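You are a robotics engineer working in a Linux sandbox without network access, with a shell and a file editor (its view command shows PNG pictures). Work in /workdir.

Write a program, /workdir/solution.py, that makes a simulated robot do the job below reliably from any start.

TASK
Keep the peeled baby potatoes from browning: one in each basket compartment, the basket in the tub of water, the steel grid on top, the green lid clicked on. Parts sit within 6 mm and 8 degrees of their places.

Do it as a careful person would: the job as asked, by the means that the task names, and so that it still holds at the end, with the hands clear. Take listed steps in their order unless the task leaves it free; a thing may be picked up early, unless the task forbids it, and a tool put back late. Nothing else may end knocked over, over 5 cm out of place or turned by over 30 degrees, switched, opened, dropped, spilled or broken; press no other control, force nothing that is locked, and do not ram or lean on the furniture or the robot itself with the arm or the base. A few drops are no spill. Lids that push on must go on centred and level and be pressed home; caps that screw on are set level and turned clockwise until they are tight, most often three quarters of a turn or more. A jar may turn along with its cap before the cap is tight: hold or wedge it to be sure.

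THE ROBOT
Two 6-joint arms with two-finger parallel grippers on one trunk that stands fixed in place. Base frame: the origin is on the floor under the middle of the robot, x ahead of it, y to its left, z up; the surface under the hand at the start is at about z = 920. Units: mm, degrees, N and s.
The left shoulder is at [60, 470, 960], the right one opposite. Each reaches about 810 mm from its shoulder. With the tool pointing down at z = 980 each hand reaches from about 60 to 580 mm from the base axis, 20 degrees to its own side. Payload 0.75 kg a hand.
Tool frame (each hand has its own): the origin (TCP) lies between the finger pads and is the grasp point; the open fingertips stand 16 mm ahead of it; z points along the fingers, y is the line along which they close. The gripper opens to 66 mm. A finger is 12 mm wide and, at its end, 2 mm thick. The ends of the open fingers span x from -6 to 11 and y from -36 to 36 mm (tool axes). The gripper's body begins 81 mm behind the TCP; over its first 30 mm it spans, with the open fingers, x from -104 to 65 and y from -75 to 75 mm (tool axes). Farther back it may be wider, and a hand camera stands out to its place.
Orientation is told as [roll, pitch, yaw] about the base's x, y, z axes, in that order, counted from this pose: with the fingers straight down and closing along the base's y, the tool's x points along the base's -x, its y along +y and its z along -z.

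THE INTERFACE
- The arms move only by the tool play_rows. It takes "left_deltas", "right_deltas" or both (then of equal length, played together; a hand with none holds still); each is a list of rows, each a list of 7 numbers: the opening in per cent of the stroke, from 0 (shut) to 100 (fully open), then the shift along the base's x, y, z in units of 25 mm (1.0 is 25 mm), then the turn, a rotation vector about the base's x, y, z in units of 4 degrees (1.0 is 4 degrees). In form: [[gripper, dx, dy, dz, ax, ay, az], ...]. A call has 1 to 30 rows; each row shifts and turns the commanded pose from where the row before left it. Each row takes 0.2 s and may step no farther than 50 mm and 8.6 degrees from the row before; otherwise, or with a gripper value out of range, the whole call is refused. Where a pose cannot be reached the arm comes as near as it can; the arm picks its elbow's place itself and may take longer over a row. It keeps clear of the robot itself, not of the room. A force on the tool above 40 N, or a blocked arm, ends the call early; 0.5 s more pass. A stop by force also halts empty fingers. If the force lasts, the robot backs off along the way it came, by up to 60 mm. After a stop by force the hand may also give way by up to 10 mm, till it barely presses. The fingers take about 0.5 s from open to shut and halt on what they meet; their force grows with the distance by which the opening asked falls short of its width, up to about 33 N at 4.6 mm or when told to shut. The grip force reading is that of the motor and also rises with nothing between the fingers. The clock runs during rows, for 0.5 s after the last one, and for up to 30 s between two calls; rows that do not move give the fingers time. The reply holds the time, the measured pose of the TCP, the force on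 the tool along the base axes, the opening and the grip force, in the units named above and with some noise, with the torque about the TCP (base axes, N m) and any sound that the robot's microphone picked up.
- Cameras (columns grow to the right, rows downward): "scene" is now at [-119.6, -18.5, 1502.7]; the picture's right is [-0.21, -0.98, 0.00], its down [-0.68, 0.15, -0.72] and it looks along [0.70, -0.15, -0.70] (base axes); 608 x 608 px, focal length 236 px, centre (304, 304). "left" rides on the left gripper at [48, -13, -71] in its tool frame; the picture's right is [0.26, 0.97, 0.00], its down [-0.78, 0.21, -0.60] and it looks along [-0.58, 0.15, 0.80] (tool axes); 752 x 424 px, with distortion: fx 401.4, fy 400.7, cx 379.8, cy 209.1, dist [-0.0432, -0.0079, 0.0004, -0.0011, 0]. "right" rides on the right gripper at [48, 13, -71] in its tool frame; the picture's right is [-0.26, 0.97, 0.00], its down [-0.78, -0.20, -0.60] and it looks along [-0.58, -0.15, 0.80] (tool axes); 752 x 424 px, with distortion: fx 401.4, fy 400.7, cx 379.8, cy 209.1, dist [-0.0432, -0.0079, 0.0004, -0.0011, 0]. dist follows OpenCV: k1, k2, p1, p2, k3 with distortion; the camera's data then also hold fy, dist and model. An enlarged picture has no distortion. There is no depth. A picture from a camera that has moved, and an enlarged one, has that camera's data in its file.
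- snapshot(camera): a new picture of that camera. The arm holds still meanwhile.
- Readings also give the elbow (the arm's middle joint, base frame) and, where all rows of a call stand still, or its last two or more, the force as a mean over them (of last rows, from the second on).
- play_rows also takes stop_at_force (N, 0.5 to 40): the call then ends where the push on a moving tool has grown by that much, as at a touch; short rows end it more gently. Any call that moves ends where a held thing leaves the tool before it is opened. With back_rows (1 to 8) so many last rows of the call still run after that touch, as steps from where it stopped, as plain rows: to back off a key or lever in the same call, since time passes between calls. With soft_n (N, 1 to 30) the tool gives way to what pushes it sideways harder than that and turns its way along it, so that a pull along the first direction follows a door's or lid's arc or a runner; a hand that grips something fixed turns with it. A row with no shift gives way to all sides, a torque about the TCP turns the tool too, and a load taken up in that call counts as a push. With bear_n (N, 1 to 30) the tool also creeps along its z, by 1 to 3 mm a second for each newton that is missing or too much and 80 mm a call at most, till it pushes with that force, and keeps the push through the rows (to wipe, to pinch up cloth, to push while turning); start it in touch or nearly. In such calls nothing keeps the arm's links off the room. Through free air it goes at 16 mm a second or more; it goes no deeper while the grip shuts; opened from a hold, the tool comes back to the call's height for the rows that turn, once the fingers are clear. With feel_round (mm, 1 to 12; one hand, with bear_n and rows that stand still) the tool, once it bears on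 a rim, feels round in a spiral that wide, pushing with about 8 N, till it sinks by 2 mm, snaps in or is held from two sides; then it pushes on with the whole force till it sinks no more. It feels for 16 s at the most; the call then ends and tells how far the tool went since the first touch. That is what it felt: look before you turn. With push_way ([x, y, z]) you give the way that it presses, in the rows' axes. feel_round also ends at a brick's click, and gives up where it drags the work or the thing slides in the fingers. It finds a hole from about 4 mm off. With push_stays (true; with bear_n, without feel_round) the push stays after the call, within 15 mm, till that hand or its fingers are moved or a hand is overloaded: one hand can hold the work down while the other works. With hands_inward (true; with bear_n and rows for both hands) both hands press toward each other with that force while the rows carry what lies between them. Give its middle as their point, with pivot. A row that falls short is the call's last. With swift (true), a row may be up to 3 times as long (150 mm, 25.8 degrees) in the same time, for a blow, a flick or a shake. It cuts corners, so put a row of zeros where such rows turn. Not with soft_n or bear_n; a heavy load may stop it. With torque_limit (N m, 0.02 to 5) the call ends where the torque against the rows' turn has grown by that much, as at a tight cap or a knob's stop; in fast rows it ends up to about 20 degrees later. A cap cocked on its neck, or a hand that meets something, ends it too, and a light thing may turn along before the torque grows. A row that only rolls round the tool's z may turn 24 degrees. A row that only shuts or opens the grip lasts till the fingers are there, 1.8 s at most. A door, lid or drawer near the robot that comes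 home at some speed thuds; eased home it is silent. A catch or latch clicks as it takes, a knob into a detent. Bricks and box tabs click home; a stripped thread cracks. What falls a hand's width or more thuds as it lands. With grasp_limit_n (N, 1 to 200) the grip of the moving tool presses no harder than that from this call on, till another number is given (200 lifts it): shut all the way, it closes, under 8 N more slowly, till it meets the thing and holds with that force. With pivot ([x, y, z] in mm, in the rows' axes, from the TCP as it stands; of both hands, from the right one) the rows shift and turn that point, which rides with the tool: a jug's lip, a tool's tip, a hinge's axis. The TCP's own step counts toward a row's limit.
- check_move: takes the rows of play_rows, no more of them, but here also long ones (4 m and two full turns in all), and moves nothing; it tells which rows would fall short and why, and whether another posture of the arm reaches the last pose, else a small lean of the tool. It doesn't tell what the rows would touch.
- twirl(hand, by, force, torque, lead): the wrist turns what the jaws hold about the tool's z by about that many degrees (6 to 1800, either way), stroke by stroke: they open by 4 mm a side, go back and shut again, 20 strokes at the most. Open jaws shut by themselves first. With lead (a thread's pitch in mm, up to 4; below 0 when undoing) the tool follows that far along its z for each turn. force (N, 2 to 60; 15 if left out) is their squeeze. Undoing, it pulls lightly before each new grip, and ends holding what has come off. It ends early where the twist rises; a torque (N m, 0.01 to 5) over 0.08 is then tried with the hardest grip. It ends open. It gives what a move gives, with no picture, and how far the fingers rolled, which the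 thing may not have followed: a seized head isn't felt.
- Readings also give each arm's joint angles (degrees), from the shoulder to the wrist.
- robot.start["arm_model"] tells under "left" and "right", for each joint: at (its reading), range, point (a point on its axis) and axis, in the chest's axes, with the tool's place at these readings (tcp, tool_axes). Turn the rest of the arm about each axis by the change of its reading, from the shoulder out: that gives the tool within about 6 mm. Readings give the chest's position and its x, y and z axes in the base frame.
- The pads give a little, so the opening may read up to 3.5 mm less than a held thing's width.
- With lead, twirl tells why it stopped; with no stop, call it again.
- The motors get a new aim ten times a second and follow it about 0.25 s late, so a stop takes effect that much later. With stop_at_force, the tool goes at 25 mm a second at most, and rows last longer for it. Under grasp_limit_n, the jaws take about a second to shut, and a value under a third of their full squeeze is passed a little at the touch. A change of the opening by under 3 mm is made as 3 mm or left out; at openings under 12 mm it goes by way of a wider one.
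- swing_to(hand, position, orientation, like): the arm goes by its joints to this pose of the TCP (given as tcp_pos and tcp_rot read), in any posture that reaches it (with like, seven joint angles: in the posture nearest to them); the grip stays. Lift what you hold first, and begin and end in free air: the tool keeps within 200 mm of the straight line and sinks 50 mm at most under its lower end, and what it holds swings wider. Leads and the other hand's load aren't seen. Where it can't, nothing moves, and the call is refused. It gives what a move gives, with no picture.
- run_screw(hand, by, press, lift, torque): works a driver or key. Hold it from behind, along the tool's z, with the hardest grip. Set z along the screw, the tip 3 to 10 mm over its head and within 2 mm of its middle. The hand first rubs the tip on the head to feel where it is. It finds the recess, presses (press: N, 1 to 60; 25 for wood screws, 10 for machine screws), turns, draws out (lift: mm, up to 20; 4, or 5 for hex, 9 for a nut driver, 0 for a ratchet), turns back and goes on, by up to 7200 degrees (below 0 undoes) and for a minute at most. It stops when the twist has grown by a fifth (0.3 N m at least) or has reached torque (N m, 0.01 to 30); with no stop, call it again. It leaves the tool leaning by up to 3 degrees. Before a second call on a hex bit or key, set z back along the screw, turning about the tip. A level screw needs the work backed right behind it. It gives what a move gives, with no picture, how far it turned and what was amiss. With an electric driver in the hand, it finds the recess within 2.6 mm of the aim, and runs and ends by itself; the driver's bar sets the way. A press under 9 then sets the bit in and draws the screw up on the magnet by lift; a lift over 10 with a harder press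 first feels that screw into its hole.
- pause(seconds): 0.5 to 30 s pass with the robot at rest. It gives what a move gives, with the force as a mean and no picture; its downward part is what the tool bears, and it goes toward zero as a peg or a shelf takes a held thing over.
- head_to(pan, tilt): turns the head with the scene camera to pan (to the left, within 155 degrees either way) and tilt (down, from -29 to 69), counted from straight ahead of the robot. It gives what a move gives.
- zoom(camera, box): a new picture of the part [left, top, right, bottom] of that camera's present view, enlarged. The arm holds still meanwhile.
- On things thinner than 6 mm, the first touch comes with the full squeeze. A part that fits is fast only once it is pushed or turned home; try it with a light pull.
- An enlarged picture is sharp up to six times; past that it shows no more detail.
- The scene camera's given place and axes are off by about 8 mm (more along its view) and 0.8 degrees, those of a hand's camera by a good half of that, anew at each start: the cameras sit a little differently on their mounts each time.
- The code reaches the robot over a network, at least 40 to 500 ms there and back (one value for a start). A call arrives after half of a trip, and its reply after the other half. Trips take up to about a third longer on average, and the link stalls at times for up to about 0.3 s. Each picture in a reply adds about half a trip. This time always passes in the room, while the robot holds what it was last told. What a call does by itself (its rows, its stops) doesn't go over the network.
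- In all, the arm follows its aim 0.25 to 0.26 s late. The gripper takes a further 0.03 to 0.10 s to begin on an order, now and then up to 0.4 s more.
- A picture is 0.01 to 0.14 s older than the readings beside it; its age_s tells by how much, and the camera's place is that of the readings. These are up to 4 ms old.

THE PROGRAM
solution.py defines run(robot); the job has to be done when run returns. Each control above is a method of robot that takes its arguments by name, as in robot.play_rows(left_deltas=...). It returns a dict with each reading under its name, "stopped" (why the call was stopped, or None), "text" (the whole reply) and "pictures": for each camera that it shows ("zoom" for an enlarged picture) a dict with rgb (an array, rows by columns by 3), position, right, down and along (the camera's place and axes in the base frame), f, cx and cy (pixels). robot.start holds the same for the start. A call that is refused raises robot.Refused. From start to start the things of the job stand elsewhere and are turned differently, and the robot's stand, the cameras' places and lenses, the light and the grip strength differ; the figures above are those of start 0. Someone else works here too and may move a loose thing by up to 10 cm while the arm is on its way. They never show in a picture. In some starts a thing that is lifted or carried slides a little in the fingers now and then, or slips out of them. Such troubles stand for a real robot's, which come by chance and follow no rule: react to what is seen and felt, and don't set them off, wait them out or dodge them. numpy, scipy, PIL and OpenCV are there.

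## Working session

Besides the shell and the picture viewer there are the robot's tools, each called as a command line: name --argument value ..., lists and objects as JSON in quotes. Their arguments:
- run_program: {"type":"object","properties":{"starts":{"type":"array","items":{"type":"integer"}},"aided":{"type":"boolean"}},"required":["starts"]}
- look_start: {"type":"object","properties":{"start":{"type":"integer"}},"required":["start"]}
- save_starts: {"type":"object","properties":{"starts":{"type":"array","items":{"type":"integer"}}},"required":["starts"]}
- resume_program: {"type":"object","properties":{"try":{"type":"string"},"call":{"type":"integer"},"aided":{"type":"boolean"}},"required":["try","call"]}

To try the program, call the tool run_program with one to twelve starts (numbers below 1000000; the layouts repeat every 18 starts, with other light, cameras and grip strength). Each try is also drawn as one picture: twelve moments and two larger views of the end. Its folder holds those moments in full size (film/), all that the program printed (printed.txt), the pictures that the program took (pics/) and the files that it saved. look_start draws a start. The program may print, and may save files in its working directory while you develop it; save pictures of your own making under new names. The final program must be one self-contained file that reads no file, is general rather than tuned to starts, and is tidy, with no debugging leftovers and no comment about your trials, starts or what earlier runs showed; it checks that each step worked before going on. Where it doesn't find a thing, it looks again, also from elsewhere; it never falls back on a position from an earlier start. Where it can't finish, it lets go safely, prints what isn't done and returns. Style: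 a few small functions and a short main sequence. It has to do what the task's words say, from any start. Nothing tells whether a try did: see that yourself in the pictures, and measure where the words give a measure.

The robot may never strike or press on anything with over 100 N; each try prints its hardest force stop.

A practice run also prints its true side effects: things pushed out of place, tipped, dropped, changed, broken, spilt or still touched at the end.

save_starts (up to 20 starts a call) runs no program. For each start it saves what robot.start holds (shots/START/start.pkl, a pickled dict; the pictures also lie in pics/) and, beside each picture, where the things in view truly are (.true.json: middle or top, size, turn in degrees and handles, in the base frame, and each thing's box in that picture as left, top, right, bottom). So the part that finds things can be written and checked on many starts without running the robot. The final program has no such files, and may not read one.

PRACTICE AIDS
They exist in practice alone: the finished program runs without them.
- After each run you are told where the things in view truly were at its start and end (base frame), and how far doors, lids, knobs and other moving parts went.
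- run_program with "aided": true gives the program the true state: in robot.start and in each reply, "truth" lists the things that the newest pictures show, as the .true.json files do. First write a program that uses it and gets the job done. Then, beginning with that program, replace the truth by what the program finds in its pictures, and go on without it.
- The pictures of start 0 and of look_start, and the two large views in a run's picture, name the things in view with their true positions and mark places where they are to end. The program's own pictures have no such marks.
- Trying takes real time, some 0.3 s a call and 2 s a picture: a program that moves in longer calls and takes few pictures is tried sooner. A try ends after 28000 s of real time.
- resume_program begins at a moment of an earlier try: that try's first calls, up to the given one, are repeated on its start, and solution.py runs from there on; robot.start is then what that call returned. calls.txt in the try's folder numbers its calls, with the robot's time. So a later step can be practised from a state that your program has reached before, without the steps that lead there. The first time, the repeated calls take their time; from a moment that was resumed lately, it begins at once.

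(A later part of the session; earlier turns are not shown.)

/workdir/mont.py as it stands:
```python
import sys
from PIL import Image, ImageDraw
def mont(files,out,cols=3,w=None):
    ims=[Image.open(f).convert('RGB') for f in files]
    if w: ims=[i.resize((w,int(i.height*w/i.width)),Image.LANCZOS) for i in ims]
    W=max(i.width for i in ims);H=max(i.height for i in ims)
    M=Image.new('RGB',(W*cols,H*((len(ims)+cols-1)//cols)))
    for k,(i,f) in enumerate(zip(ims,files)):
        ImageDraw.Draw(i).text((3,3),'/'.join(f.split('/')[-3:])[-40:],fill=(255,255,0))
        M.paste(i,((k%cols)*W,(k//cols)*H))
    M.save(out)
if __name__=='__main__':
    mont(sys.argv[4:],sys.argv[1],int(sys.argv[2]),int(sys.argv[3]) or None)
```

```bash
cd /workdir; cat src/e_plan.py src/f_job.py src/z_debug.py src/z_test.py
```

```text
# ---------------------------------------------------------------- choosing grips and ways

HOVER, TIP_GRIP = 65.0, 8.0
Plan = namedtuple("Plan", "cost arm grip opening end")
NO_PLAN = Plan(np.inf, None, None, None, None)


def backed(pose, distance):
    return shifted(pose, -distance * pose[..., :3, 2])


def pose_costs(arm, poses, opening, tubes, floor=TABLE + 5):
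    """The cost of each run of poses (run, step, 4, 4): infinite out of reach or in collision, high near either."""
    q = arm.joints_for(poses)
    margin = joint_margin(q).min(1)
    good = (margin > 0) & (abs(np.diff(q, axis=1)).max((1, 2), initial=0) < 60)
    room = clearance(apply(poses[good], hand_points(opening)), tubes, poses[good][..., 0, 3] + 85, floor).min(1)
    costs = np.full(len(poses), np.inf)
    costs[good] = np.where(room > 0, np.maximum(7 - room, 0) ** 2 / 10, np.inf)
    return costs + np.maximum(12 - margin, 0) ** 2 / 40 + np.maximum(50 - q[..., 2].min(1), 0) ** 2 / 200


def approach(poses):
    return np.stack([backed(poses, distance) for distance in (HOVER, 35, 15, 0)], 1)


def carry_way(cell, thing, start, end):
    """Poses that take a thing from start to end, level and just high enough to pass what lies between."""
    radius, below = (SHAPES[thing].tubes[0][1], 0) if isinstance(thing, str) else (26, 18)
    way = gap(end, frame(start[:3, 3], about(2, heading(start[:, 0]))))
    share = np.linspace(0, 1, 2 + int(norm(way[:2]) / 25))
    places = start[:3, 3] + share[:, None] * way[:3]
    needed = np.full(len(share), min(start[2, 3], end[2, 3]) + 25)
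    needed[[0, -1]] = start[2, 3] + 25, end[2, 3] + 25
    for x, y, _, outer, top in obstacles(cell, thing):
        needed = np.maximum(needed, (top + below + 14) * (norm(places[:, :2] - [x, y]) < outer + radius + 20))
    places[:, 2] = (needed - 2 * abs(share - share[:, None]) * norm(way[:2])).max(1)
    return frame(places, about(2, heading(start[:, 0]) + share * way[5]))


def part_grips(name):
    """Tool poses, in the part's frame, that take it by its post, hub or knob, with their costs."""
    bearing, lean = combinations(range(0, 360, 10), range(-55, 56, 5)).T
    axes = tool_axes(bearing, lean)
    return [(backed(frame(SHAPES[name].grip_height * UP, axes), TIP_GRIP - 2), SHAPES[name].grip_width + 30, (lean / 30) ** 2)]


def potato_grips():
    """Tool poses, in the potato's frame, that take it across its waist, with their costs."""
    askew, flip, lean, sideways = combinations(range(-30, 31, 10), (0, 180), range(-45, 46, 5), range(-12, 13, 6)).T
    grips = backed(frame(axes=tool_axes(askew + flip, lean, 0, sideways)), TIP_GRIP)
    costs = (askew / 18) ** 2 + (lean / 30) ** 2 + (sideways / 9) ** 2
    return [(grips, 62, costs), (grips, 52, costs + 1)]


def plan_move(cell, arm, thing, start, place=None, turns=range(-60, 61, 15)):
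    """The best grip on a thing at start and, given a place to put it down, the best turn on the way there."""
    best, tubes, is_part = NO_PLAN, obstacles(cell, thing), isinstance(thing, str)
    for grips, opening, costs in part_grips(thing) if is_part else potato_grips():
        costs = costs + pose_costs(arm, approach(start @ grips), opening, tubes)
        if place is None:
            best = min(best, Plan(costs.min(), arm, grips[costs.argmin()], opening, None), key=lambda plan: plan.cost)
            continue
        kept = np.argsort(costs)[:min(np.isfinite(costs).sum(), 200)]
        for turn in turns if len(kept) else ():
            end = frame(place, about(2, heading(start[:, 0]) + turn))
            way = np.concatenate([[start], carry_way(cell, thing, start, end), [shifted(end, 5 * UP)]])
            total = costs[kept] + pose_costs(arm, way @ grips[kept, None], opening - 16, tubes) + (turn / 50) ** 2
            best = min(best, Plan(total.min(), arm, grips[kept[total.argmin()]], opening, end), key=lambda plan: plan.cost)
    return best


def compartment_middle(basket, k):
    return apply(basket, about(2, 45 + 90 * k)[:, 0] * 41.3)


def plan_drop(cell, arm, held, free):
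    """The tool pose, in the basket's frame, that brings a held potato lowest into a free compartment."""
    basket = cell.parts["basket"]
    k, radius, bearing, lean, sideways = combinations(free, (38, 41, 44), range(0, 360, 15), range(-40, 41, 8), (-10, 0, 10)).T
    axes = tool_axes(bearing, lean, 0, sideways)
    grips = frame(about(2, 45 + 90 * k)[..., 0] * radius[:, None] - axes @ held[:3, 3], axes)
    slope = np.degrees(np.arccos((axes @ held[:3, 2])[:, 2]))
    kept = (joint_margin(arm.joints_for(basket @ shifted(grips, 90 * UP))) > 0) & (slope < 40)
    grips, quarter, costs = grips[kept], about(2, 90 * k[kept]), ((slope / 25) ** 2 + (sideways / 20) ** 2)[kept]
    points = apply(grips, np.r_[hand_points(2 * POTATO[1] + 7), apply(held, circle(1, 0, 12) * POTATO)]) @ quarter
    x, y, z = np.moveaxis(points, -1, 0)

    def lowest(margin):
        r = np.hypot(x, y)
        wall = (r < 73 + margin) & ((np.minimum(x, y) < 1.5 + margin) | (r > 69 - margin))
        return (np.where(r < 7 + margin, 86, np.where(wall, BASKET_RIM, BASKET_FLOOR)) + 2 - z).max(-1, initial=25)

    height = lowest(2)
    grips = shifted(grips, height[:, None] * UP)
    way = basket @ np.stack([shifted(grips, (90 - height[:, None]) * UP), grips], 1)
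    costs = costs + height / 5 + lowest(4) / 15 + pose_costs(arm, way, 45, obstacles(cell, "basket")) + np.where(height > 48, np.inf, 0)
    return Plan(costs.min(), arm, grips[costs.argmin()], None, None) if len(costs) else NO_PLAN


def resting_places(cell, thing):
    """Free, even places on the table or the board, the best for both arms first."""
    radius = SHAPES[thing].tubes[0][1] if isinstance(thing, str) else 40
    tub = cell.place_of("tub")
    places = tub + combinations(range(-85, 70, 5), range(60, 300, 10), (0,))
    view = cell.zoom(places.mean(0), 230)

    def pale(radii, height):
        points = places[:, None] + np.concatenate([circle(r, height, 24) for r in radii])
        return sample(view.blurred("steel", 2), view.project(points)) > 42

    on_board, on_table = pale((10, 23), BOARD).all(1), ~pale((0, radius / 2, radius + 5), 0).any(1)
    places = (places + BOARD * on_board[:, None] * UP)[on_table | on_board & isinstance(thing, str)]
    for x, y, _, outer, top in obstacles(cell, thing):
        places = places[(norm(places[:, :2] - [x, y]) > outer + radius + 10) | (places[:, 2] > top + 2)]
    stretch = np.maximum(*(norm(places - shoulder) for shoulder in SHOULDER.values()))
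    chosen = []
    for place in places[np.argsort(stretch)]:
        if len(chosen) < 5 and all(norm(place - other) > 25 for other in chosen):
            chosen.append(place)
    return chosen


BOARD = 8.0


# ---------------------------------------------------------------- potatoes

def filled_compartments(cell, view):
    """The compartments in which a potato shows."""
    basket = cell.parts["basket"]
    spots = combinations(range(6, 62, 2), range(6, 62, 2), (32,))
    spots, yellow = spots[norm(spots[:, :2]) < 64], potato_masks(view)[0][0]
    pixels = view.project(np.stack([apply(basket @ frame(axes=about(2, 90 * k)), spots) for k in range(4)]))
    shares = sample(yellow, pixels).mean(1)
    return [k for k in range(4) if shares[k] > 0.12]


def loose_potatoes(cell, views):
    """The potatoes outside the basket that these views show."""
    def wanted(place):
        return (-170 < place[0] - cell.place_of("tub")[0] < 240 and -650 < place[1] < 520
                and norm((place - cell.place_of("basket"))[:2]) > 85 and norm((place - cell.place_of("tub"))[:2]) > 85
                and all(norm(place - other) > 35 for other in cell.rejected))

    found = []
    for potato in sorted((p for view in views for p in find_potatoes(view, wanted)), key=lambda p: -p.match):
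        if all(norm(potato.pose[:3, 3] - other.pose[:3, 3]) > 28 for other in found):
            found.append(potato)
    return found


def potato_near(view, place, reach):
    found = find_potatoes(view, lambda seen: norm(seen - place) < reach, place[2])
    return min(found, key=lambda potato: norm(potato.pose[:3, 3] - place), default=None)


def close_on(arm, width, force):
    """Shuts the fingers and makes sure that they hold something of about this width."""
    arm.grip(0, grasp_limit_n=force)
    if not 0.7 * width < arm.width < 1.25 * width + 2:
        raise Trouble(f"the {arm.side} hand closed to {arm.width:.0f} mm, not on {width:.0f} mm")


def take_potato(cell, potato, plan):
    """Picks a potato up; gives its pose in the tool frame."""
    arm, place = plan.arm, potato.pose[:3, 3]
    arm.opening = plan.opening
    hover = backed(potato.pose @ plan.grip, HOVER)
    swing(cell, arm, hover)
    arm.settle(hover, 4)
    close = potato_near(cell.snapshot(arm), place, 15)
    if not close:
        raise Trouble("the potato is not where it was")
    pose = fit_potato(place, potato.outlines + close.outlines)
    pose = frame((pose if pose.match > 0.6 else close).pose[:3, 3], potato.pose[:3, :3])
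    arm.glide(pose @ plan.grip)
    arm.settle(pose @ plan.grip, 1.5)
    close_on(arm, 2 * POTATO[1], 15)
    cell.potatoes = [other for other in cell.potatoes if other is not potato]
    return inverse(arm.pose) @ pose


def drop_in_basket(cell, arm, held, free):
    """Carries the held potato to a free compartment and lets it go there."""
    arm.glide(shifted(arm.pose, 40 * UP), 20)
    for _ in range(4):
        plan = plan_drop(cell, arm, held, free)
        if plan.cost == np.inf:
            raise Trouble("no compartment is in reach")
        above = shifted(plan.grip, (90 - (plan.grip @ held)[2, 3]) * UP)
        swing(cell, arm, cell.parts["basket"] @ above, apply(held, np.r_[np.diag(POTATO), -np.diag(POTATO)]))
        arm.settle(cell.parts["basket"] @ above, 3)
        if look_again(cell, "basket") < 8:
            break
    basket = cell.parts["basket"]
    arm.settle(basket @ above, 1.5)
    arm.glide(basket @ plan.grip, 9)
    arm.settle(basket @ plan.grip, 1.5)
    arm.grip(arm.width + 9)
    arm.glide(basket @ above, 12)


def fill_basket(cell):
    for _ in range(12):
        park(cell)
        look_again(cell, "basket")
        free = sorted({0, 1, 2, 3} - set(filled_compartments(cell, cell.zoom(cell.place_of("basket") + 30 * UP, 110))))
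        if not free:
            return
        cell.potatoes = loose_potatoes(cell, [cell.zoom(*tile) for tile in TILES])
        arm = cell.arms["left"]
        plan, potato = min(((plan_move(cell, arm, p, p.pose), p) for p in cell.potatoes), key=lambda pair: pair[0].cost)
        drop_in_basket(cell, arm, take_potato(cell, potato, plan), free)


# ---------------------------------------------------------------- basket, grid and lid

def take_part(cell, name, plan):
    """Grips a part; gives its pose in the tool frame."""
    arm, shape, pose = plan.arm, SHAPES[name], cell.parts[name]
    arm.opening = FULL_OPENING
    hover = backed(pose @ plan.grip, HOVER)
    swing(cell, arm, hover)
    arm.settle(hover, 3)
    seen = sight(cell.snapshot(arm), name, pose, [5, 5, 5, 2, 2, 2], 12)
    handle = shape.grip_height * UP
    if not seen or norm(apply(seen.pose, handle) - apply(pose, handle)) > 10:
        raise Trouble(f"the {name} is not where it was")
    pose = shifted(pose, apply(seen.pose, handle) - apply(pose, handle))
    arm.opening = plan.opening
    arm.glide(pose @ plan.grip)
    arm.settle(pose @ plan.grip)
    close_on(arm, shape.grip_width, 200)
    held = inverse(arm.pose) @ pose
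    return shifted(held, apply(held, handle) * [0, -1, 0])


def see_held(cell, arm, name, held):
    """Where the held part is in the tool frame, as the scene camera sees it."""
    guess = arm.pose @ held
    seen = sight(cell.zoom(guess[:3, 3] + 20 * UP, 115), name, guess, [4, 4, 4, 5, 5, 5], 15, (-10, 0))
    if not seen:
        raise Trouble(f"the {name} is not seen in the hand")
    return inverse(arm.pose) @ seen.pose


def carry(cell, name, plan, held):
    arm = plan.arm
    way = carry_way(cell, name, cell.parts[name], plan.end)
    for pose in way:
        arm.glide(pose @ inverse(held), 30)
    for _ in range(4):
        arm.settle(way[-1] @ inverse(held))
        held = see_held(cell, arm, name, held)
        if norm(gap(arm.pose @ held, way[-1])[:5]) < 1.5:
            break
    return held


def set_down(cell, name, arm, held, end):
    goal = shifted(end, 2 * UP) @ inverse(held)
    arm.glide(goal, 9)
    arm.settle(goal, 1.5)
    arm.grip(arm.width + 16)
    cell.parts[name] = end
    arm.glide(backed(arm.pose, HOVER), 15)


def move_part(cell, name, plan):
    park(cell, *[arm for arm in cell.arms.values() if arm is not plan.arm])
    held = carry(cell, name, plan, take_part(cell, name, plan))
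    set_down(cell, name, plan.arm, held, plan.end)


def cheapest(plans):
    return min(plans, key=lambda plan: plan.cost, default=NO_PLAN)


def plan_delivery(cell, name, place):
    """The next move that brings a part to its place: straight there, or to where the other arm can take over."""
    start, arms = cell.parts[name], list(cell.arms.values())
    direct = cheapest(plan_move(cell, arm, name, start, place) for arm in arms)
    if direct.cost < 9:
        return direct
    options = [direct]
    for rest in resting_places(cell, name)[:3]:
        first = cheapest(plan_move(cell, arm, name, start, rest) for arm in arms)
        second = cheapest(plan_move(cell, arm, name, frame(rest), place) for arm in arms)
        options.append(first._replace(cost=max(first.cost, second.cost) + 4))
    return cheapest(options)


import pickle, time as _time, traceback
np.set_printoptions(precision=1, suppress=True, linewidth=200)
LOG = open("log.txt", "w")
STATE = dict(call=0, truth={}, clock=0)
def log(*a):
    print(f"[{STATE['call']} {STATE['clock']:.0f}s]", *a, file=LOG, flush=True)
class Spy:
    def __init__(s, r): s.r = r; s.start = r.start; s.Refused = r.Refused
    def __getattr__(s, n):
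        def f(**k):
            rep = getattr(s.r, n)(**k); STATE['call'] += 1; STATE['clock'] = rep.get('clock', STATE['clock'])
            if rep.get('truth'): STATE['truth'] = rep['truth']
            if rep.get('stopped'): log('STOPPED', rep['stopped'])
            for line in rep['text'].splitlines():
                if any(w in line.lower() for w in ('sound', 'click', 'thud', 'heard')): log('TEXT', line)
            return rep
        return f
def pp(T):
    return f"{T[:3,3]} tilt {tilt(T):.1f} yaw {heading(T[:,0]):.0f}"
def tp(T):
    z = T[:3, 2]; return f"{T[:3,3]} lean {np.degrees(np.arccos(-z[2])):.0f} to {heading(z):.0f} x {heading(T[:,0]):.0f}"
def wrap(name, after, owner=None):
    f = getattr(owner, name) if owner else globals()[name]
    def g(*a, **k):
        t0 = _time.time(); c0 = STATE['call']
        try: r = f(*a, **k)
        except Trouble as e: log(name, 'TROUBLE', e); raise
        s = after(r, *a, **k)
        if s is not None: log(name, s, f"({STATE['call']-c0} calls {_time.time()-t0:.1f}s)")
        return r
    if owner: setattr(owner, name, g)
    else: globals()[name] = g
def truth(word):
    return [(t['centre'], t.get('tilt')) for t in STATE['truth'] if word in t['name'].split()[-1] and 'centre' in t]
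def pl(p): return f"cost {p.cost:.1f} {p.arm.side} {tp(p.grip)} open {p.opening} end {None if p.end is None else pp(p.end)}" if p.arm else 'none'
wrap('sight', lambda r, v, n, g, *a: f"{n} " + (f"match {r.match:.2f} {pp(r.pose)} off {gap(r.pose,g)} sd {np.sqrt(np.diag(scatter(n,r)))[:5]} truth {truth(n)}" if r else 'none'))
wrap('survey', lambda r, c: {n: pp(p) for n, p in c.parts.items()})
wrap('fit_errors', lambda r, c, arm, s: f"{r}/{len(s)}")
wrap('calibrate', lambda r, c, arm: arm.errors)
wrap('settle', lambda r, arm, goal, *a: f"{arm.side} miss {gap(goal,arm.pose)} lead {arm.aim-arm.q}", Arm)
wrap('glide', lambda r, arm, goal, *a: f"{arm.side} {tp(goal)} miss {gap(goal,arm.pose)} w {arm.width}", Arm)
wrap('grip', lambda r, arm, *a, **k: f"{arm.side} width {arm.width}", Arm)
wrap('swing', lambda r, c, arm, goal, *a: f"{arm.side} {tp(goal)} q {arm.q.round()} miss {gap(goal,arm.pose)}")
wrap('loose_potatoes', lambda r, *a: [f"{p.pose[:3,3]} {heading(p.pose[:,0]):.0f} {p.match:.2f}" for p in r])
wrap('filled_compartments', lambda r, *a: r)
wrap('fit_potato', lambda r, p, o, *a: f"{pp(r.pose)} {r.match:.2f} truth {truth('potato')}" if len(o) > 1 else None)
wrap('take_potato', lambda r, c, p, plan: f"{pl(plan)} held {r[:3,3]}")
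wrap('plan_drop', lambda r, *a: pl(r))
wrap('plan_delivery', lambda r, *a: pl(r))
wrap('resting_places', lambda r, *a: r)
wrap('take_part', lambda r, *a: f"held {r[:3,3]}")
wrap('see_held', lambda r, c, arm, n, h: f"change {gap(r,h)}")
def run(robot):
    cell = Cell(Spy(robot))
    try:
        for arm in cell.arms.values():
            arm.follow(np.linspace(arm.q, arm.joints_for(PARKED[arm.side]), 16)[1:])
        survey(cell)
        for arm in cell.arms.values():
            calibrate(cell, arm)
        fill_basket(cell)
        for _ in range(2):
            tub = cell.place_of("tub") + TUB_FLOOR * UP
            plan = plan_delivery(cell, "basket", tub)
            move_part(cell, "basket", plan)
            cell.snapshot(plan.arm)
            if norm(plan.end[:3, 3] - tub) < 5: break
            park(cell); look_again(cell, "basket")
        arm = plan.arm
        swing(cell, arm, viewpoint(arm, tub + 60 * UP, 220, 15, 35, 180)); cell.snapshot(arm)
        park(cell); cell.zoom(tub + 50 * UP, 120)
    except Exception:
        log(traceback.format_exc()); print(traceback.format_exc()[-600:])
```

```bash
cd /workdir; cut -c1-260 runs/007_start0/log.txt | tail -75; cat runs/007_start0/printed.txt | tail
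```

```text
[188 310s] settle left miss [ 0.6  0.5  0.1 -0.1 -0.  -0.1] lead [ 0.3  0.3 -0.9 -0.4  0.5  0.4] (2 calls 1.8s)
[189 310s] sight basket match 0.35 [456.4 164.  919.9] tilt 0.1 yaw 3 off [-0.1  0.1 -0.1  0.   0.   0. ] sd [1.2 0.6 1.  0.2 0.2] truth [([468.0, 162.0, 963.0], 0)] (0 calls 0.1s)
[189 310s] settle left miss [ 0.6  0.5  0.  -0.1  0.  -0.1] lead [ 0.3  0.3 -0.9 -0.4  0.5  0.4] (0 calls 0.0s)
[195 317s] glide left [487.3 135.8 972.6] lean 16 to -42 x 138 miss [ 0.1 -0.6 -0.2  0.1 -0.1 -0. ] w 36.3 (6 calls 7.2s)
[195 317s] settle left miss [ 0.1 -0.6 -0.2  0.1 -0.1 -0. ] lead [ 0.1 -0.1 -0.7  0.1  0.3  0.2] (0 calls 0.0s)
[196 318s] grip left width 43.0 (1 calls 3.4s)
[200 322s] glide left [ 487.3  135.7 1018. ] lean 16 to -42 x 138 miss [-0.   0.3 -1.5  0.1  0.1  0. ] w 45.4 (4 calls 4.7s)
[201 328s] swing left [ 300.  517. 1160.] lean 0 to 0 x 180 q [ 12. -18.  87.  -3. 108.   9.] miss [  0.5  -0.3 -11.   -0.3   1.6   0.1] (1 calls 5.2s)
[202 328s] sight basket match 0.36 [454.4 166.5 919.4] tilt 0.1 yaw 3 off [-1.9  2.5 -0.6  0.  -0.1  0.2] sd [1.1 0.6 1.  0.2 0.2] truth [([465.0, 164.0, 963.0], 0)] (0 calls 0.1s)
[203 328s] filled_compartments [0, 1, 2, 3] (0 calls 0.0s)
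[204 328s] resting_places [array([298.1,   1.6, 928.2]), array([303.1, -28.4, 928.2]), array([298.1,  31.6, 928.2]), array([298.1,  61.6, 928.2]), array([298.1,  91.6, 928.2])] (1 calls 1.0s)
[204 328s] plan_delivery cost 4.2 left [-0.7  0.8 79.9] lean 10 to -50 x 130 open 44 end [298.1   1.6 928.2] tilt 0.0 yaw 3 (1 calls 3.9s)
[205 337s] swing left [ 445.6  175.3 1063.7] lean 10 to -47 x 133 q [-35.  20.  64.  -4.  87.   9.] miss [ 3.3 -1.5  9.5 -1.  -1.1 -0. ] (1 calls 7.3s)
[207 339s] settle left miss [-0.2  0.9  0.9  0.1 -0.1 -0.1] lead [ 0.2 -0.  -0.8 -0.   0.3  0.6] (2 calls 2.0s)
[208 339s] sight basket match 0.46 [453.6 165.8 919.5] tilt 0.2 yaw 3 off [-0.4 -0.5 -0.3  0.   0.1 -0.2] sd [0.5 0.5 0.6 0.3 0.3] truth [([465.0, 164.0, 963.0], 0)] (0 calls 0.1s)
[214 346s] glide left [453.1 166.5 999.4] lean 10 to -47 x 133 miss [ 0.2 -0.   0.3  0.1  0.1  0.1] w 43.3 (6 calls 5.6s)
[214 346s] settle left miss [ 0.2 -0.   0.3  0.1  0.1  0.1] lead [ 0.   0.6 -0.8 -0.1  0.7  0.3] (0 calls 0.0s)
[215 347s] grip left width 13.0 (1 calls 2.7s)
[215 347s] take_part held [12.5 -0.1 78.4] (11 calls 18.8s)
[216 349s] glide left [ 453.1  167.4 1024.1] lean 10 to -46 x 133 miss [ 2.3  0.1  8.1 -0.8 -1.1  0.1] w 12.8 (1 calls 2.6s)
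[217 350s] glide left [ 437.5  150.9 1024.1] lean 10 to -46 x 133 miss [-1.6 -0.3  7.4 -0.7 -0.9 -0. ] w 12.8 (1 calls 2.5s)
[218 352s] glide left [ 421.9  134.4 1024.1] lean 10 to -46 x 133 miss [-1.1  2.1  3.8 -0.1 -0.2 -0.1] w 12.8 (1 calls 2.1s)
[219 353s] glide left [ 406.3  117.9 1024.1] lean 10 to -46 x 133 miss [-1.   1.  -0.   0.2  0.2  0. ] w 12.8 (1 calls 2.3s)
[220 354s] glide left [ 390.7  101.4 1024.1] lean 10 to -46 x 133 miss [ 0.6 -0.8 -0.9  0.2  0.1  0.4] w 12.8 (1 calls 1.9s)
[221 356s] glide left [ 375.1   85.  1024.1] lean 10 to -46 x 133 miss [ 1.7 -2.4 -7.1  0.2  0.5 -0.2] w 12.8 (1 calls 1.9s)
[222 357s] glide left [ 359.5   68.5 1024.1] lean 10 to -46 x 133 miss [ 0.4 -0.8 -3.   0.5 -0.  -0.1] w 12.8 (1 calls 2.5s)
[223 359s] glide left [ 343.9   52.  1024.1] lean 10 to -46 x 133 miss [-0.1 -0.3 -0.8  0.1  0.   0.2] w 12.8 (1 calls 2.0s)
[224 360s] glide left [ 328.4   35.5 1024.1] lean 10 to -46 x 133 miss [ 0.1  0.3  1.  -0.1  0.1 -0.2] w 12.8 (1 calls 2.1s)
[225 362s] glide left [ 312.8   19.1 1024.1] lean 10 to -46 x 133 miss [-0.6  0.5 -0.3 -0.   0.1  0.1] w 12.8 (1 calls 2.1s)
[226 363s] glide left [ 297.2    2.6 1032.5] lean 10 to -46 x 133 miss [ 1.1 -0.2  0.7  0.1  0.  -0. ] w 12.8 (1 calls 2.2s)
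[227 364s] settle left miss [ 0.7  0.5 -0.1  0.1  0.  -0.1] lead [ 0.2  0.  -1.5 -0.3  0.7  0.4] (1 calls 1.6s)
[228 364s] sight basket match 0.35 [298.   -0.2 953.9] tilt 0.5 yaw 4 off [ 0.6 -1.2  0.6 -0.3 -0.4  0.5] sd [0.8 0.5 1.  0.3 0.3] truth [([309.0, -2.0, 997.0], 0)] (0 calls 0.1s)
[228 364s] see_held change [-1.4 -0.4 -0.3 -0.2 -0.5 -0.5] (1 calls 1.1s)
[231 367s] settle left miss [-0.3  0.6 -0.3 -0.   0.  -0.1] lead [ 0.4 -0.7 -0.2 -0.3 -0.   0.5] (3 calls 4.1s)
[232 367s] sight basket match 0.35 [298.3   0.6 953.4] tilt 0.1 yaw 3 off [-0.2 -0.4 -0.1  0.  -0.   0. ] sd [0.8 0.5 0.9 0.3 0.3] truth [([310.0, -1.0, 996.0], 0)] (0 calls 0.1s)
[232 367s] see_held change [-0.1 -0.4  0.1 -0.  -0.  -0. ] (1 calls 0.9s)
[235 370s] glide left [ 297.4    3.9 1009.1] lean 10 to -48 x 133 miss [-0.5  0.3  2.   0.1  0.3  0.1] w 12.8 (3 calls 4.4s)
[238 374s] settle left miss [ 0.7 -1.2  0.3 -0.2 -0.1 -0.1] lead [ 0.4 -1.  -1.3 -0.5  0.3  0.6] (3 calls 4.6s)
[239 375s] grip left width 29.0 (1 calls 1.3s)
[244 381s] glide left [ 290.5   12.6 1076.3] lean 10 to -49 x 133 miss [-0.2 -1.3 -6.1  0.5  0.3 -0.1] w 29.0 (5 calls 5.2s)
[246 388s] swing left [ 300.  517. 1160.] lean 0 to 0 x 180 q [ 11. -18.  88.  -3. 107.   9.] miss [-1.4  2.8 -6.6  0.4  1.7  0.3] (1 calls 4.5s)
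[247 388s] sight basket match 0.40 [297.7   3.2 928.1] tilt 0.1 yaw 4 off [-0.4  1.6 -0.1  0.   0.1  0.6] sd [0.8 0.4 0.9 0.3 0.3] truth [([309.0, 2.0, 971.0], 0)] (0 calls 0.1s)
[247 388s] plan_delivery cost 0.2 right [-1.2 -1.  79.8] lean 15 to 40 x -140 open 44 end [ 383.1 -188.4  924.2] tilt 0.0 yaw 4 (0 calls 0.6s)
[248 395s] swing right [ 284.6   -9.6 1070.7] lean 15 to 44 x -136 q [65. 22. 59. -4. 85. 18.] miss [ 6.9  1.8 -0.5  0.1  0.1 -0.2] (1 calls 5.0s)
[250 397s] settle right miss [ 1.   0.3  0.2 -0.   0.2 -0.1] lead [-0.   0.5 -1.4 -0.4  0.4  0.2] (2 calls 2.1s)
[251 397s] sight basket match 0.40 [297.7   2.8 926.9] tilt 0.2 yaw 4 off [-0.  -0.4 -1.2 -0.2  0.  -0. ] sd [0.6 0.5 0.6 0.4 0.3] truth [([309.0, 2.0, 971.0], 0)] (0 calls 0.1s)
[257 404s] glide right [ 296.6    1.9 1006.7] lean 15 to 44 x -136 miss [ 0.6 -0.1  0.8 -0.   0.2  0.2] w 44.1 (6 calls 5.2s)
[257 404s] settle right miss [ 0.6 -0.1  0.8 -0.   0.2  0.2] lead [ 0.   0.7 -1.2 -0.6  0.6  0.4] (0 calls 0.0s)
[258 405s] grip right width 12.8 (1 calls 2.3s)
[258 405s] take_part held [19.   0.1 75.4] (11 calls 15.8s)
[259 406s] glide right [ 296.7    2.3 1030.9] lean 15 to 43 x -137 miss [ 0.4  1.7  5.3  0.8 -0.5  0.4] w 12.8 (1 calls 2.2s)
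[261 409s] glide right [ 306.2  -19.  1065.3] lean 15 to 43 x -137 miss [-0.4 -1.8  5.1  0.6 -0.4  0.1] w 12.8 (2 calls 3.7s)
[263 412s] glide right [ 315.7  -40.3 1111.9] lean 15 to 43 x -137 miss [-0.2  0.7 -1.  -0.1  0.1 -0.1] w 12.8 (2 calls 3.9s)
[264 414s] glide right [ 325.2  -61.6 1111.9] lean 15 to 43 x -137 miss [-0.6  0.6 -4.8 -0.2  0.1 -0. ] w 12.8 (1 calls 1.9s)
[265 415s] glide right [ 334.7  -82.9 1111.9] lean 15 to 43 x -137 miss [-0.3  0.3 -0.9 -0.2  0.  -0.1] w 12.8 (1 calls 2.2s)
[266 416s] glide right [ 344.1 -104.2 1111.9] lean 15 to 43 x -137 miss [ 0.8 -1.3 -0.4  0.3  0.1  0.2] w 12.8 (1 calls 2.2s)
[267 418s] glide right [ 353.6 -125.5 1111.9] lean 15 to 43 x -137 miss [-0.2  1.7 -0.7  0.2 -0.1  0.2] w 12.8 (1 calls 2.2s)
[268 419s] glide right [ 363.1 -146.8 1111.9] lean 15 to 43 x -137 miss [-0.2 -0.1 -0.5 -0.   0.  -0.2] w 12.8 (1 calls 2.0s)
[269 421s] glide right [ 372.6 -168.1 1111.9] lean 15 to 43 x -137 miss [-0.3  0.9  0.5 -0.2 -0.1 -0.3] w 12.8 (1 calls 2.4s)
[270 422s] glide right [ 382.1 -189.4 1111.9] lean 15 to 43 x -137 miss [-0.4 -0.4 -0.8 -0.3  0.   0.1] w 12.8 (1 calls 2.3s)
[271 423s] settle right miss [-0.5 -0.  -0.9 -0.3  0.1  0.2] lead [ 0.5 -1.3 -0.3 -1.1 -0.2  0.3] (1 calls 1.3s)
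[272 423s] sight basket match 0.33 [ 385.3 -187.8 1034.4] tilt 0.3 yaw 4 off [ 1.6  0.2 -0.6 -0.2 -0.2  0.2] sd [1.  0.5 0.8 0.2 0.2] truth [([395.0, -189.0, 1078.0], 0)] (0 calls 0.1s)
[272 423s] see_held change [-1.1 -1.   1.   0.2 -0.  -0.2] (1 calls 1.1s)
[280 431s] settle right miss [ 0.2 -0.5 -2.7 -0.3  0.3 -0.1] lead [ 0.3 -0.3 -0.6 -0.8 -0.1  0.4] (8 calls 13.9s)
[281 431s] sight basket match 0.33 [ 382.9 -187.5 1037.2] tilt 0.5 yaw 4 off [-0.4 -0.1  0.2  0.   0.   0.1] sd [1.  0.5 0.8 0.2 0.2] truth [([393.0, -189.0, 1080.0], 0)] (0 calls 0.1s)
[281 431s] see_held change [ 0.3  0.2 -0.3 -0.1  0.  -0.1] (1 calls 1.1s)
[289 440s] settle right miss [-0.   0.3  1.4  0.1 -0.3 -0.2] lead [ 0.4 -0.1 -0.9 -1.  -0.4  0.5] (8 calls 12.4s)
[290 440s] sight basket match 0.32 [ 382.4 -188.8 1033.1] tilt 0.4 yaw 4 off [-0.4  0.1  0.3 -0.1  0.1  0.1] sd [1.1 0.5 0.9 0.2 0.2] truth [([393.0, -190.0, 1076.0], 0)] (0 calls 0.1s)
[290 440s] see_held change [ 0.2  0.4 -0.3 -0.   0.1 -0.1] (1 calls 1.3s)
[302 452s] glide right [ 381.4 -189.8 1004.1] lean 15 to 43 x -137 miss [ 0.7 -0.4 -1.8 -0.2  0.1 -0.4] w 13.0 (12 calls 23.4s)
[303 453s] settle right miss [ 0.6 -0.   0.2 -0.1  0.  -0.1] lead [ 0.4  0.6 -0.7 -0.9 -0.1  0.8] (1 calls 2.1s)
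[304 455s] grip right width 29.0 (1 calls 2.5s)
[309 461s] glide right [ 368.5 -201.2 1065.4] lean 15 to 44 x -137 miss [-0.1  0.6 -0.6 -0.1  0.1  0.2] w 29.0 (5 calls 7.7s)
[312 469s] swing right [ 402.7 -196.1 1115.5] lean 35 to 56 x 56 q [ 32.  -4.  89.  14.  63. 150.] miss [ 4.1  1.3 -7.2  1.7  0.7  0.5] (2 calls 6.9s)
[314 476s] swing right [ 300. -517. 1160.] lean 0 to 0 x 180 q [-13. -16.  88.   4. 107. -17.] miss [-6.9 -1.2  3.9 -2.8  1.1 -1. ] (1 calls 4.4s)
```

View /workdir/runs/007_start0/film.png

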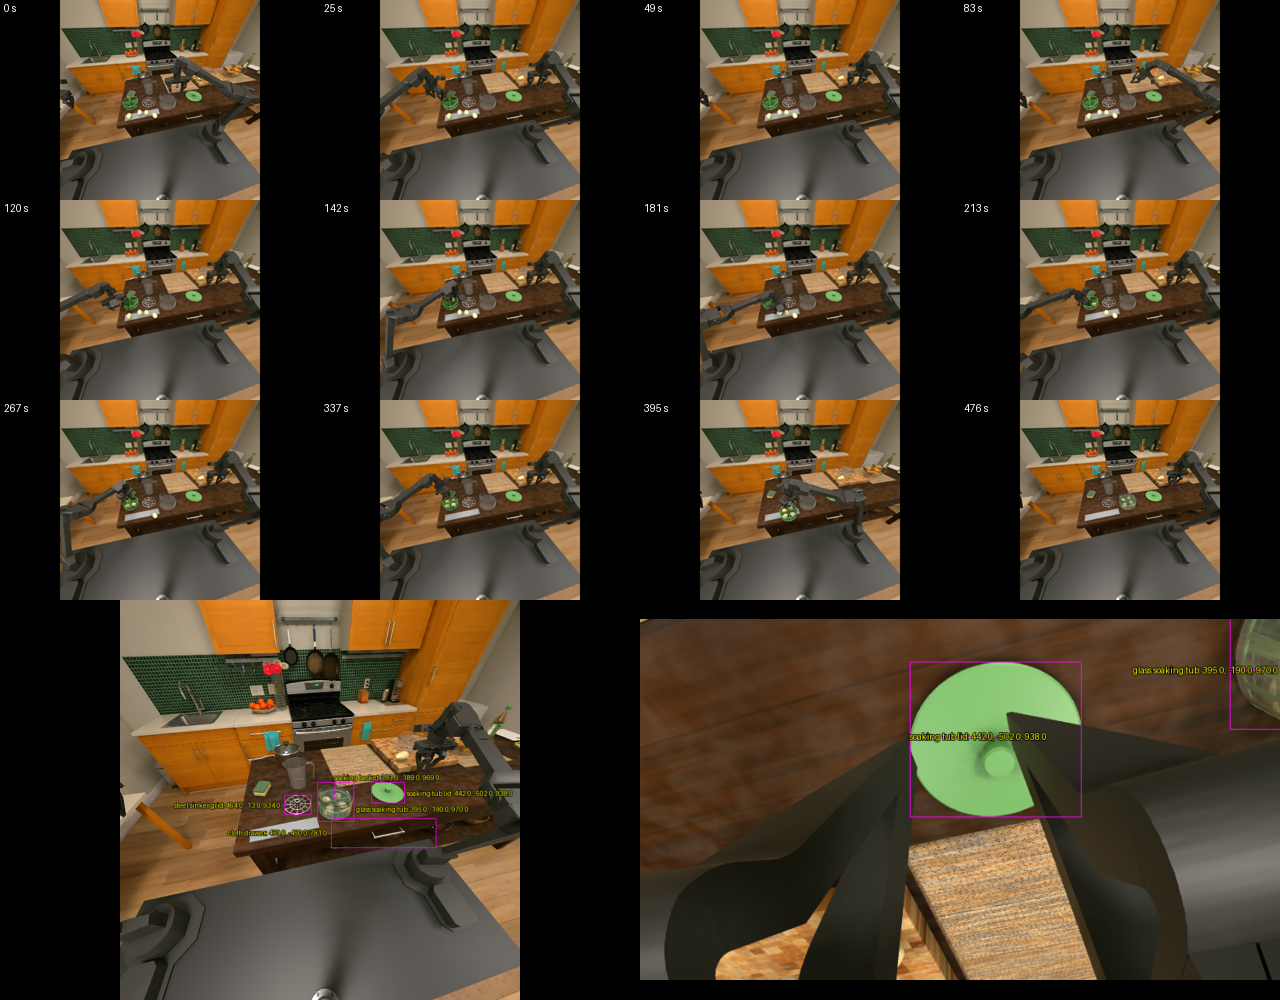

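```bash
cd /workdir; python3 mont.py tmp/m.png 2 760 runs/007_start0/pics/{328_zoom,354_zoom,348_right,352_right}.png
```

```text
(no output)
```

View /workdir/tmp/m.png

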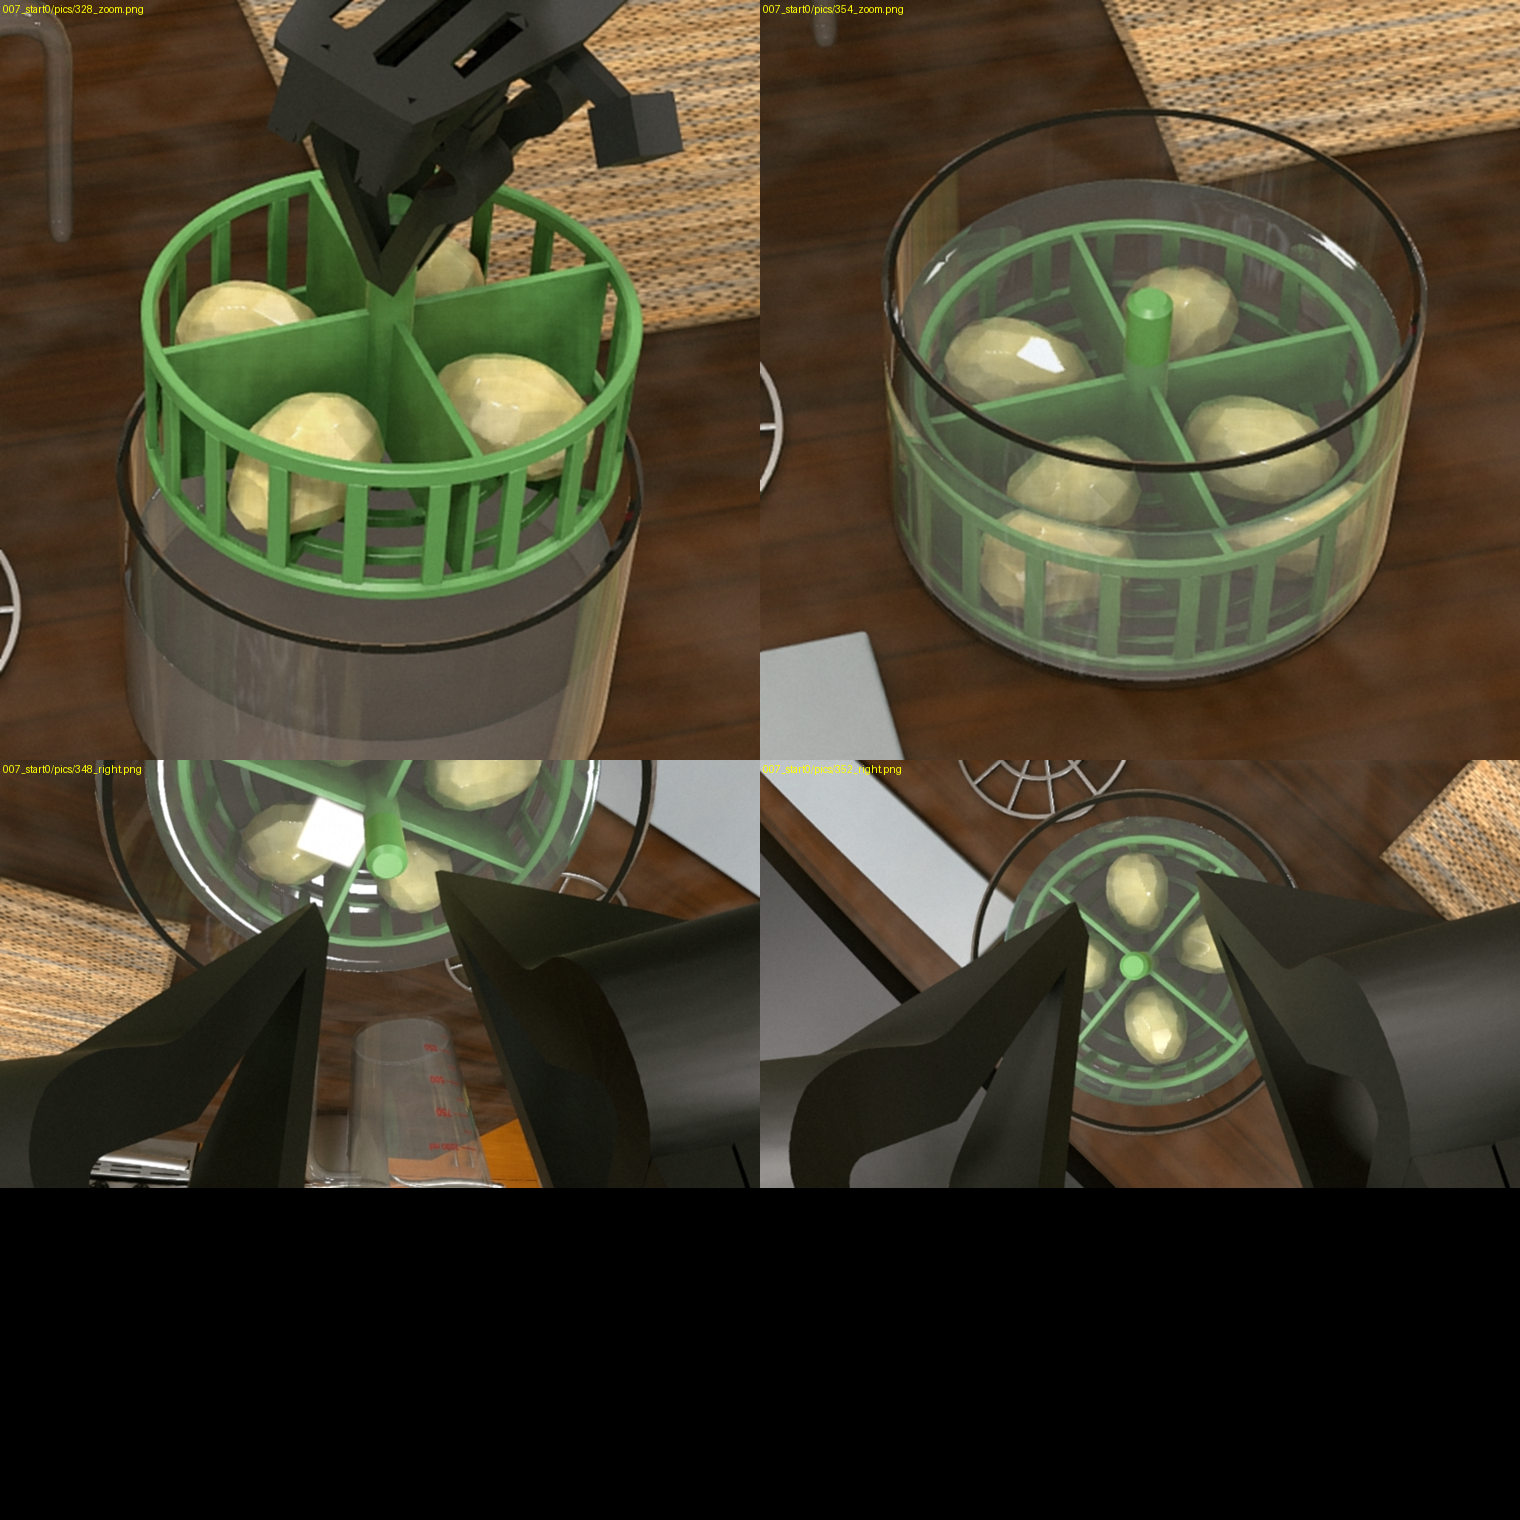

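```bash
cd /workdir; cat dev.py; cat runs/007_start0/pics/354_zoom.json | head -40; cut -c1-220 runs/007_start0/log.txt | grep -E "survey|calibrate|take_potato|plan_drop|fit_potato|grip " | head -40
```

```text
import numpy as np, cv2, json, pickle
from PIL import Image
from scipy.spatial.transform import Rotation as Rot
from scipy.optimize import least_squares
def load(path):
    c=json.load(open(path.replace('.png','.json')))
    c={k:(np.array(v,float) if isinstance(v,list) else v) for k,v in c.items()}
    c['rgb']=np.array(Image.open(path).convert('RGB')); return c
def proj(c,P):
    d=np.asarray(P,float)-c['position']; z=d@c['along']; x=d@c['right']/z; y=d@c['down']/z
    if 'dist' in c:
        k1,k2,p1,p2,k3=c['dist']; r=x*x+y*y; k=1+r*(k1+r*(k2+r*k3))
        x,y=x*k+2*p1*x*y+p2*(r+2*x*x), y*k+p1*(r+2*y*y)+2*p2*x*y
    return np.stack([c['cx']+c['f']*x,c['cy']+c.get('fy',c['f'])*y],-1)
def circ(r,h,n=180):
    a=np.linspace(0,2*np.pi,n,endpoint=False); return np.stack([r*np.cos(a),r*np.sin(a),np.full(n,h)],1)
def overlay(c,curves,out,s=3,box=None):
    im=cv2.resize(c['rgb'],None,fx=s,fy=s,interpolation=cv2.INTER_CUBIC)
    for P,col in curves:
        uv=proj(c,P)*s-0.5
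        for p in uv: cv2.circle(im,tuple(int(round(v*16)) for v in p),12,col,-1,cv2.LINE_AA,4)
    if box: im=im[box[1]*s:box[3]*s,box[0]*s:box[2]*s]
    Image.fromarray(im).save(out)
def show(view,info,out,s=2):
    im=cv2.resize(view.rgb.astype(np.uint8),None,fx=s,fy=s,interpolation=cv2.INTER_CUBIC)
    for m,g,w in zip(info['mid'],info['good'],info['w']):
        if np.abs(m).max()<3000: cv2.circle(im,tuple(int(round(((v+.5)*s-.5)*16)) for v in m),24,(0,80,255) if g else ((255,0,0) if w>0.3 else (255,255,0)),-1,cv2.LINE_AA,4)
    Image.fromarray(im).save(out)
{"position": [-119.6, -18.5, 1502.7], "right": [-0.2075, -0.9782, 0.0], "down": [-0.6837, 0.145, -0.7153], "along": [0.6997, -0.1484, -0.6989], "f": 1877.2, "cx": 127.1, "cy": 299.6, "age_s": 0.032}[8 8s] survey {'grid': '[452.5 -11.3 920.2] tilt 0.1 yaw 0', 'basket': '[460.4 164.  919.9] tilt 0.0 yaw 3', 'lid': '[ 430.3 -499.9  919.9] tilt 0.0 yaw -0', 'tub': '[ 383.2 -188.4  920.2] tilt 0.1 yaw -0'} (6 calls 12.7
[25 50s] calibrate [-1.1  0.1 -0.9  2.7  1.1  1.4  0.   0.   0.1 -0.1  0.3  0.1  0.  -1.4  8.7 -0.2  0.   0.1 -7.2  2. ] (17 calls 32.5s)
[46 110s] calibrate [ 0.3 -0.7  0.9 -1.2  0.   3.9  0.   0.1 -0.1 -0.   0.2 -0.  -1.6 -0.3 -0.2 -0.1  0.5  0.1 -8.7  2.6] (21 calls 48.8s)
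[54 123s] fit_potato [306.6 171.4 943.2] tilt 0.0 yaw -3 1.00 truth [([316.0, 170.0, 945.0], 3), ([337.0, 79.0, 945.0], 3), ([321.0, 20.0, 945.0], 3), ([277.0, -45.0, 940.0], 31)] (0 calls 0.0s)
[61 132s] grip left width 36.8 (1 calls 1.5s)
[61 132s] take_potato cost 0.0 left [0. 0. 8.] lean 0 to 0 x -0 open 62 end None held [ 1.  -0.2  6.1] (11 calls 14.3s)
[64 135s] plan_drop cost 12.6 left [-31.3 -31.5  45.9] lean 24 to 45 x 45 open None end None (0 calls 0.9s)
[77 152s] grip left width 44.9 (1 calls 2.2s)
[93 176s] fit_potato [323.9  80.7 944.2] tilt 0.0 yaw -168 0.62 truth [([447.0, 132.0, 940.0], 7), ([337.0, 79.0, 945.0], 3), ([321.0, 20.0, 945.0], 3), ([277.0, -45.0, 940.0], 31)] (0 calls 0.0s)
[105 190s] grip left width 38.4 (1 calls 2.1s)
[105 190s] take_potato cost 0.5 left [-0.7 -0.1  8. ] lean 5 to 10 x -170 open 62 end None held [-0.8 -0.7  7.8] (18 calls 20.0s)
[108 194s] plan_drop cost 12.0 left [-30.6  31.6  47.5] lean 16 to -45 x 135 open None end None (0 calls 0.5s)
[124 214s] grip left width 47.2 (1 calls 2.0s)
[137 234s] fit_potato [308.2  22.2 943.4] tilt 0.0 yaw 5 0.75 truth [([446.0, 133.0, 940.0], 7), ([444.0, 194.0, 941.0], 21), ([321.0, 20.0, 945.0], 3), ([277.0, -45.0, 940.0], 31)] (0 calls 0.0s)
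[144 243s] grip left width 36.5 (1 calls 1.6s)
[144 243s] take_potato cost 0.0 left [-0.7  0.   8. ] lean 5 to -0 x -0 open 62 end None held [1.9 0.6 6.8] (10 calls 11.6s)
[147 246s] plan_drop cost 13.1 left [31.5 30.7 52.3] lean 16 to 45 x -135 open None end None (0 calls 0.3s)
[158 266s] grip left width 44.9 (1 calls 1.8s)
[171 286s] fit_potato [264.2 -43.7 939.3] tilt 0.0 yaw 23 1.00 truth [([444.0, 132.0, 941.0], 7), ([442.0, 194.0, 940.0], 22), ([495.0, 198.0, 941.0], 10), ([277.0, -45.0, 940.0], 31)] (0 calls 0.0s)
[182 299s] grip left width 36.3 (1 calls 1.8s)
[182 299s] take_potato cost 1.3 left [0.  0.8 8. ] lean 6 to -90 x -0 open 62 end None held [0.1 0.2 8.3] (15 calls 15.9s)
[185 302s] plan_drop cost 12.7 left [ 29.5 -29.7  52.7] lean 16 to -45 x 135 open None end None (0 calls 0.1s)
[196 318s] grip left width 43.0 (1 calls 3.4s)
[215 347s] grip left width 13.0 (1 calls 2.7s)
[239 375s] grip left width 29.0 (1 calls 1.3s)
[258 405s] grip right width 12.8 (1 calls 2.3s)
[304 455s] grip right width 29.0 (1 calls 2.5s)
```

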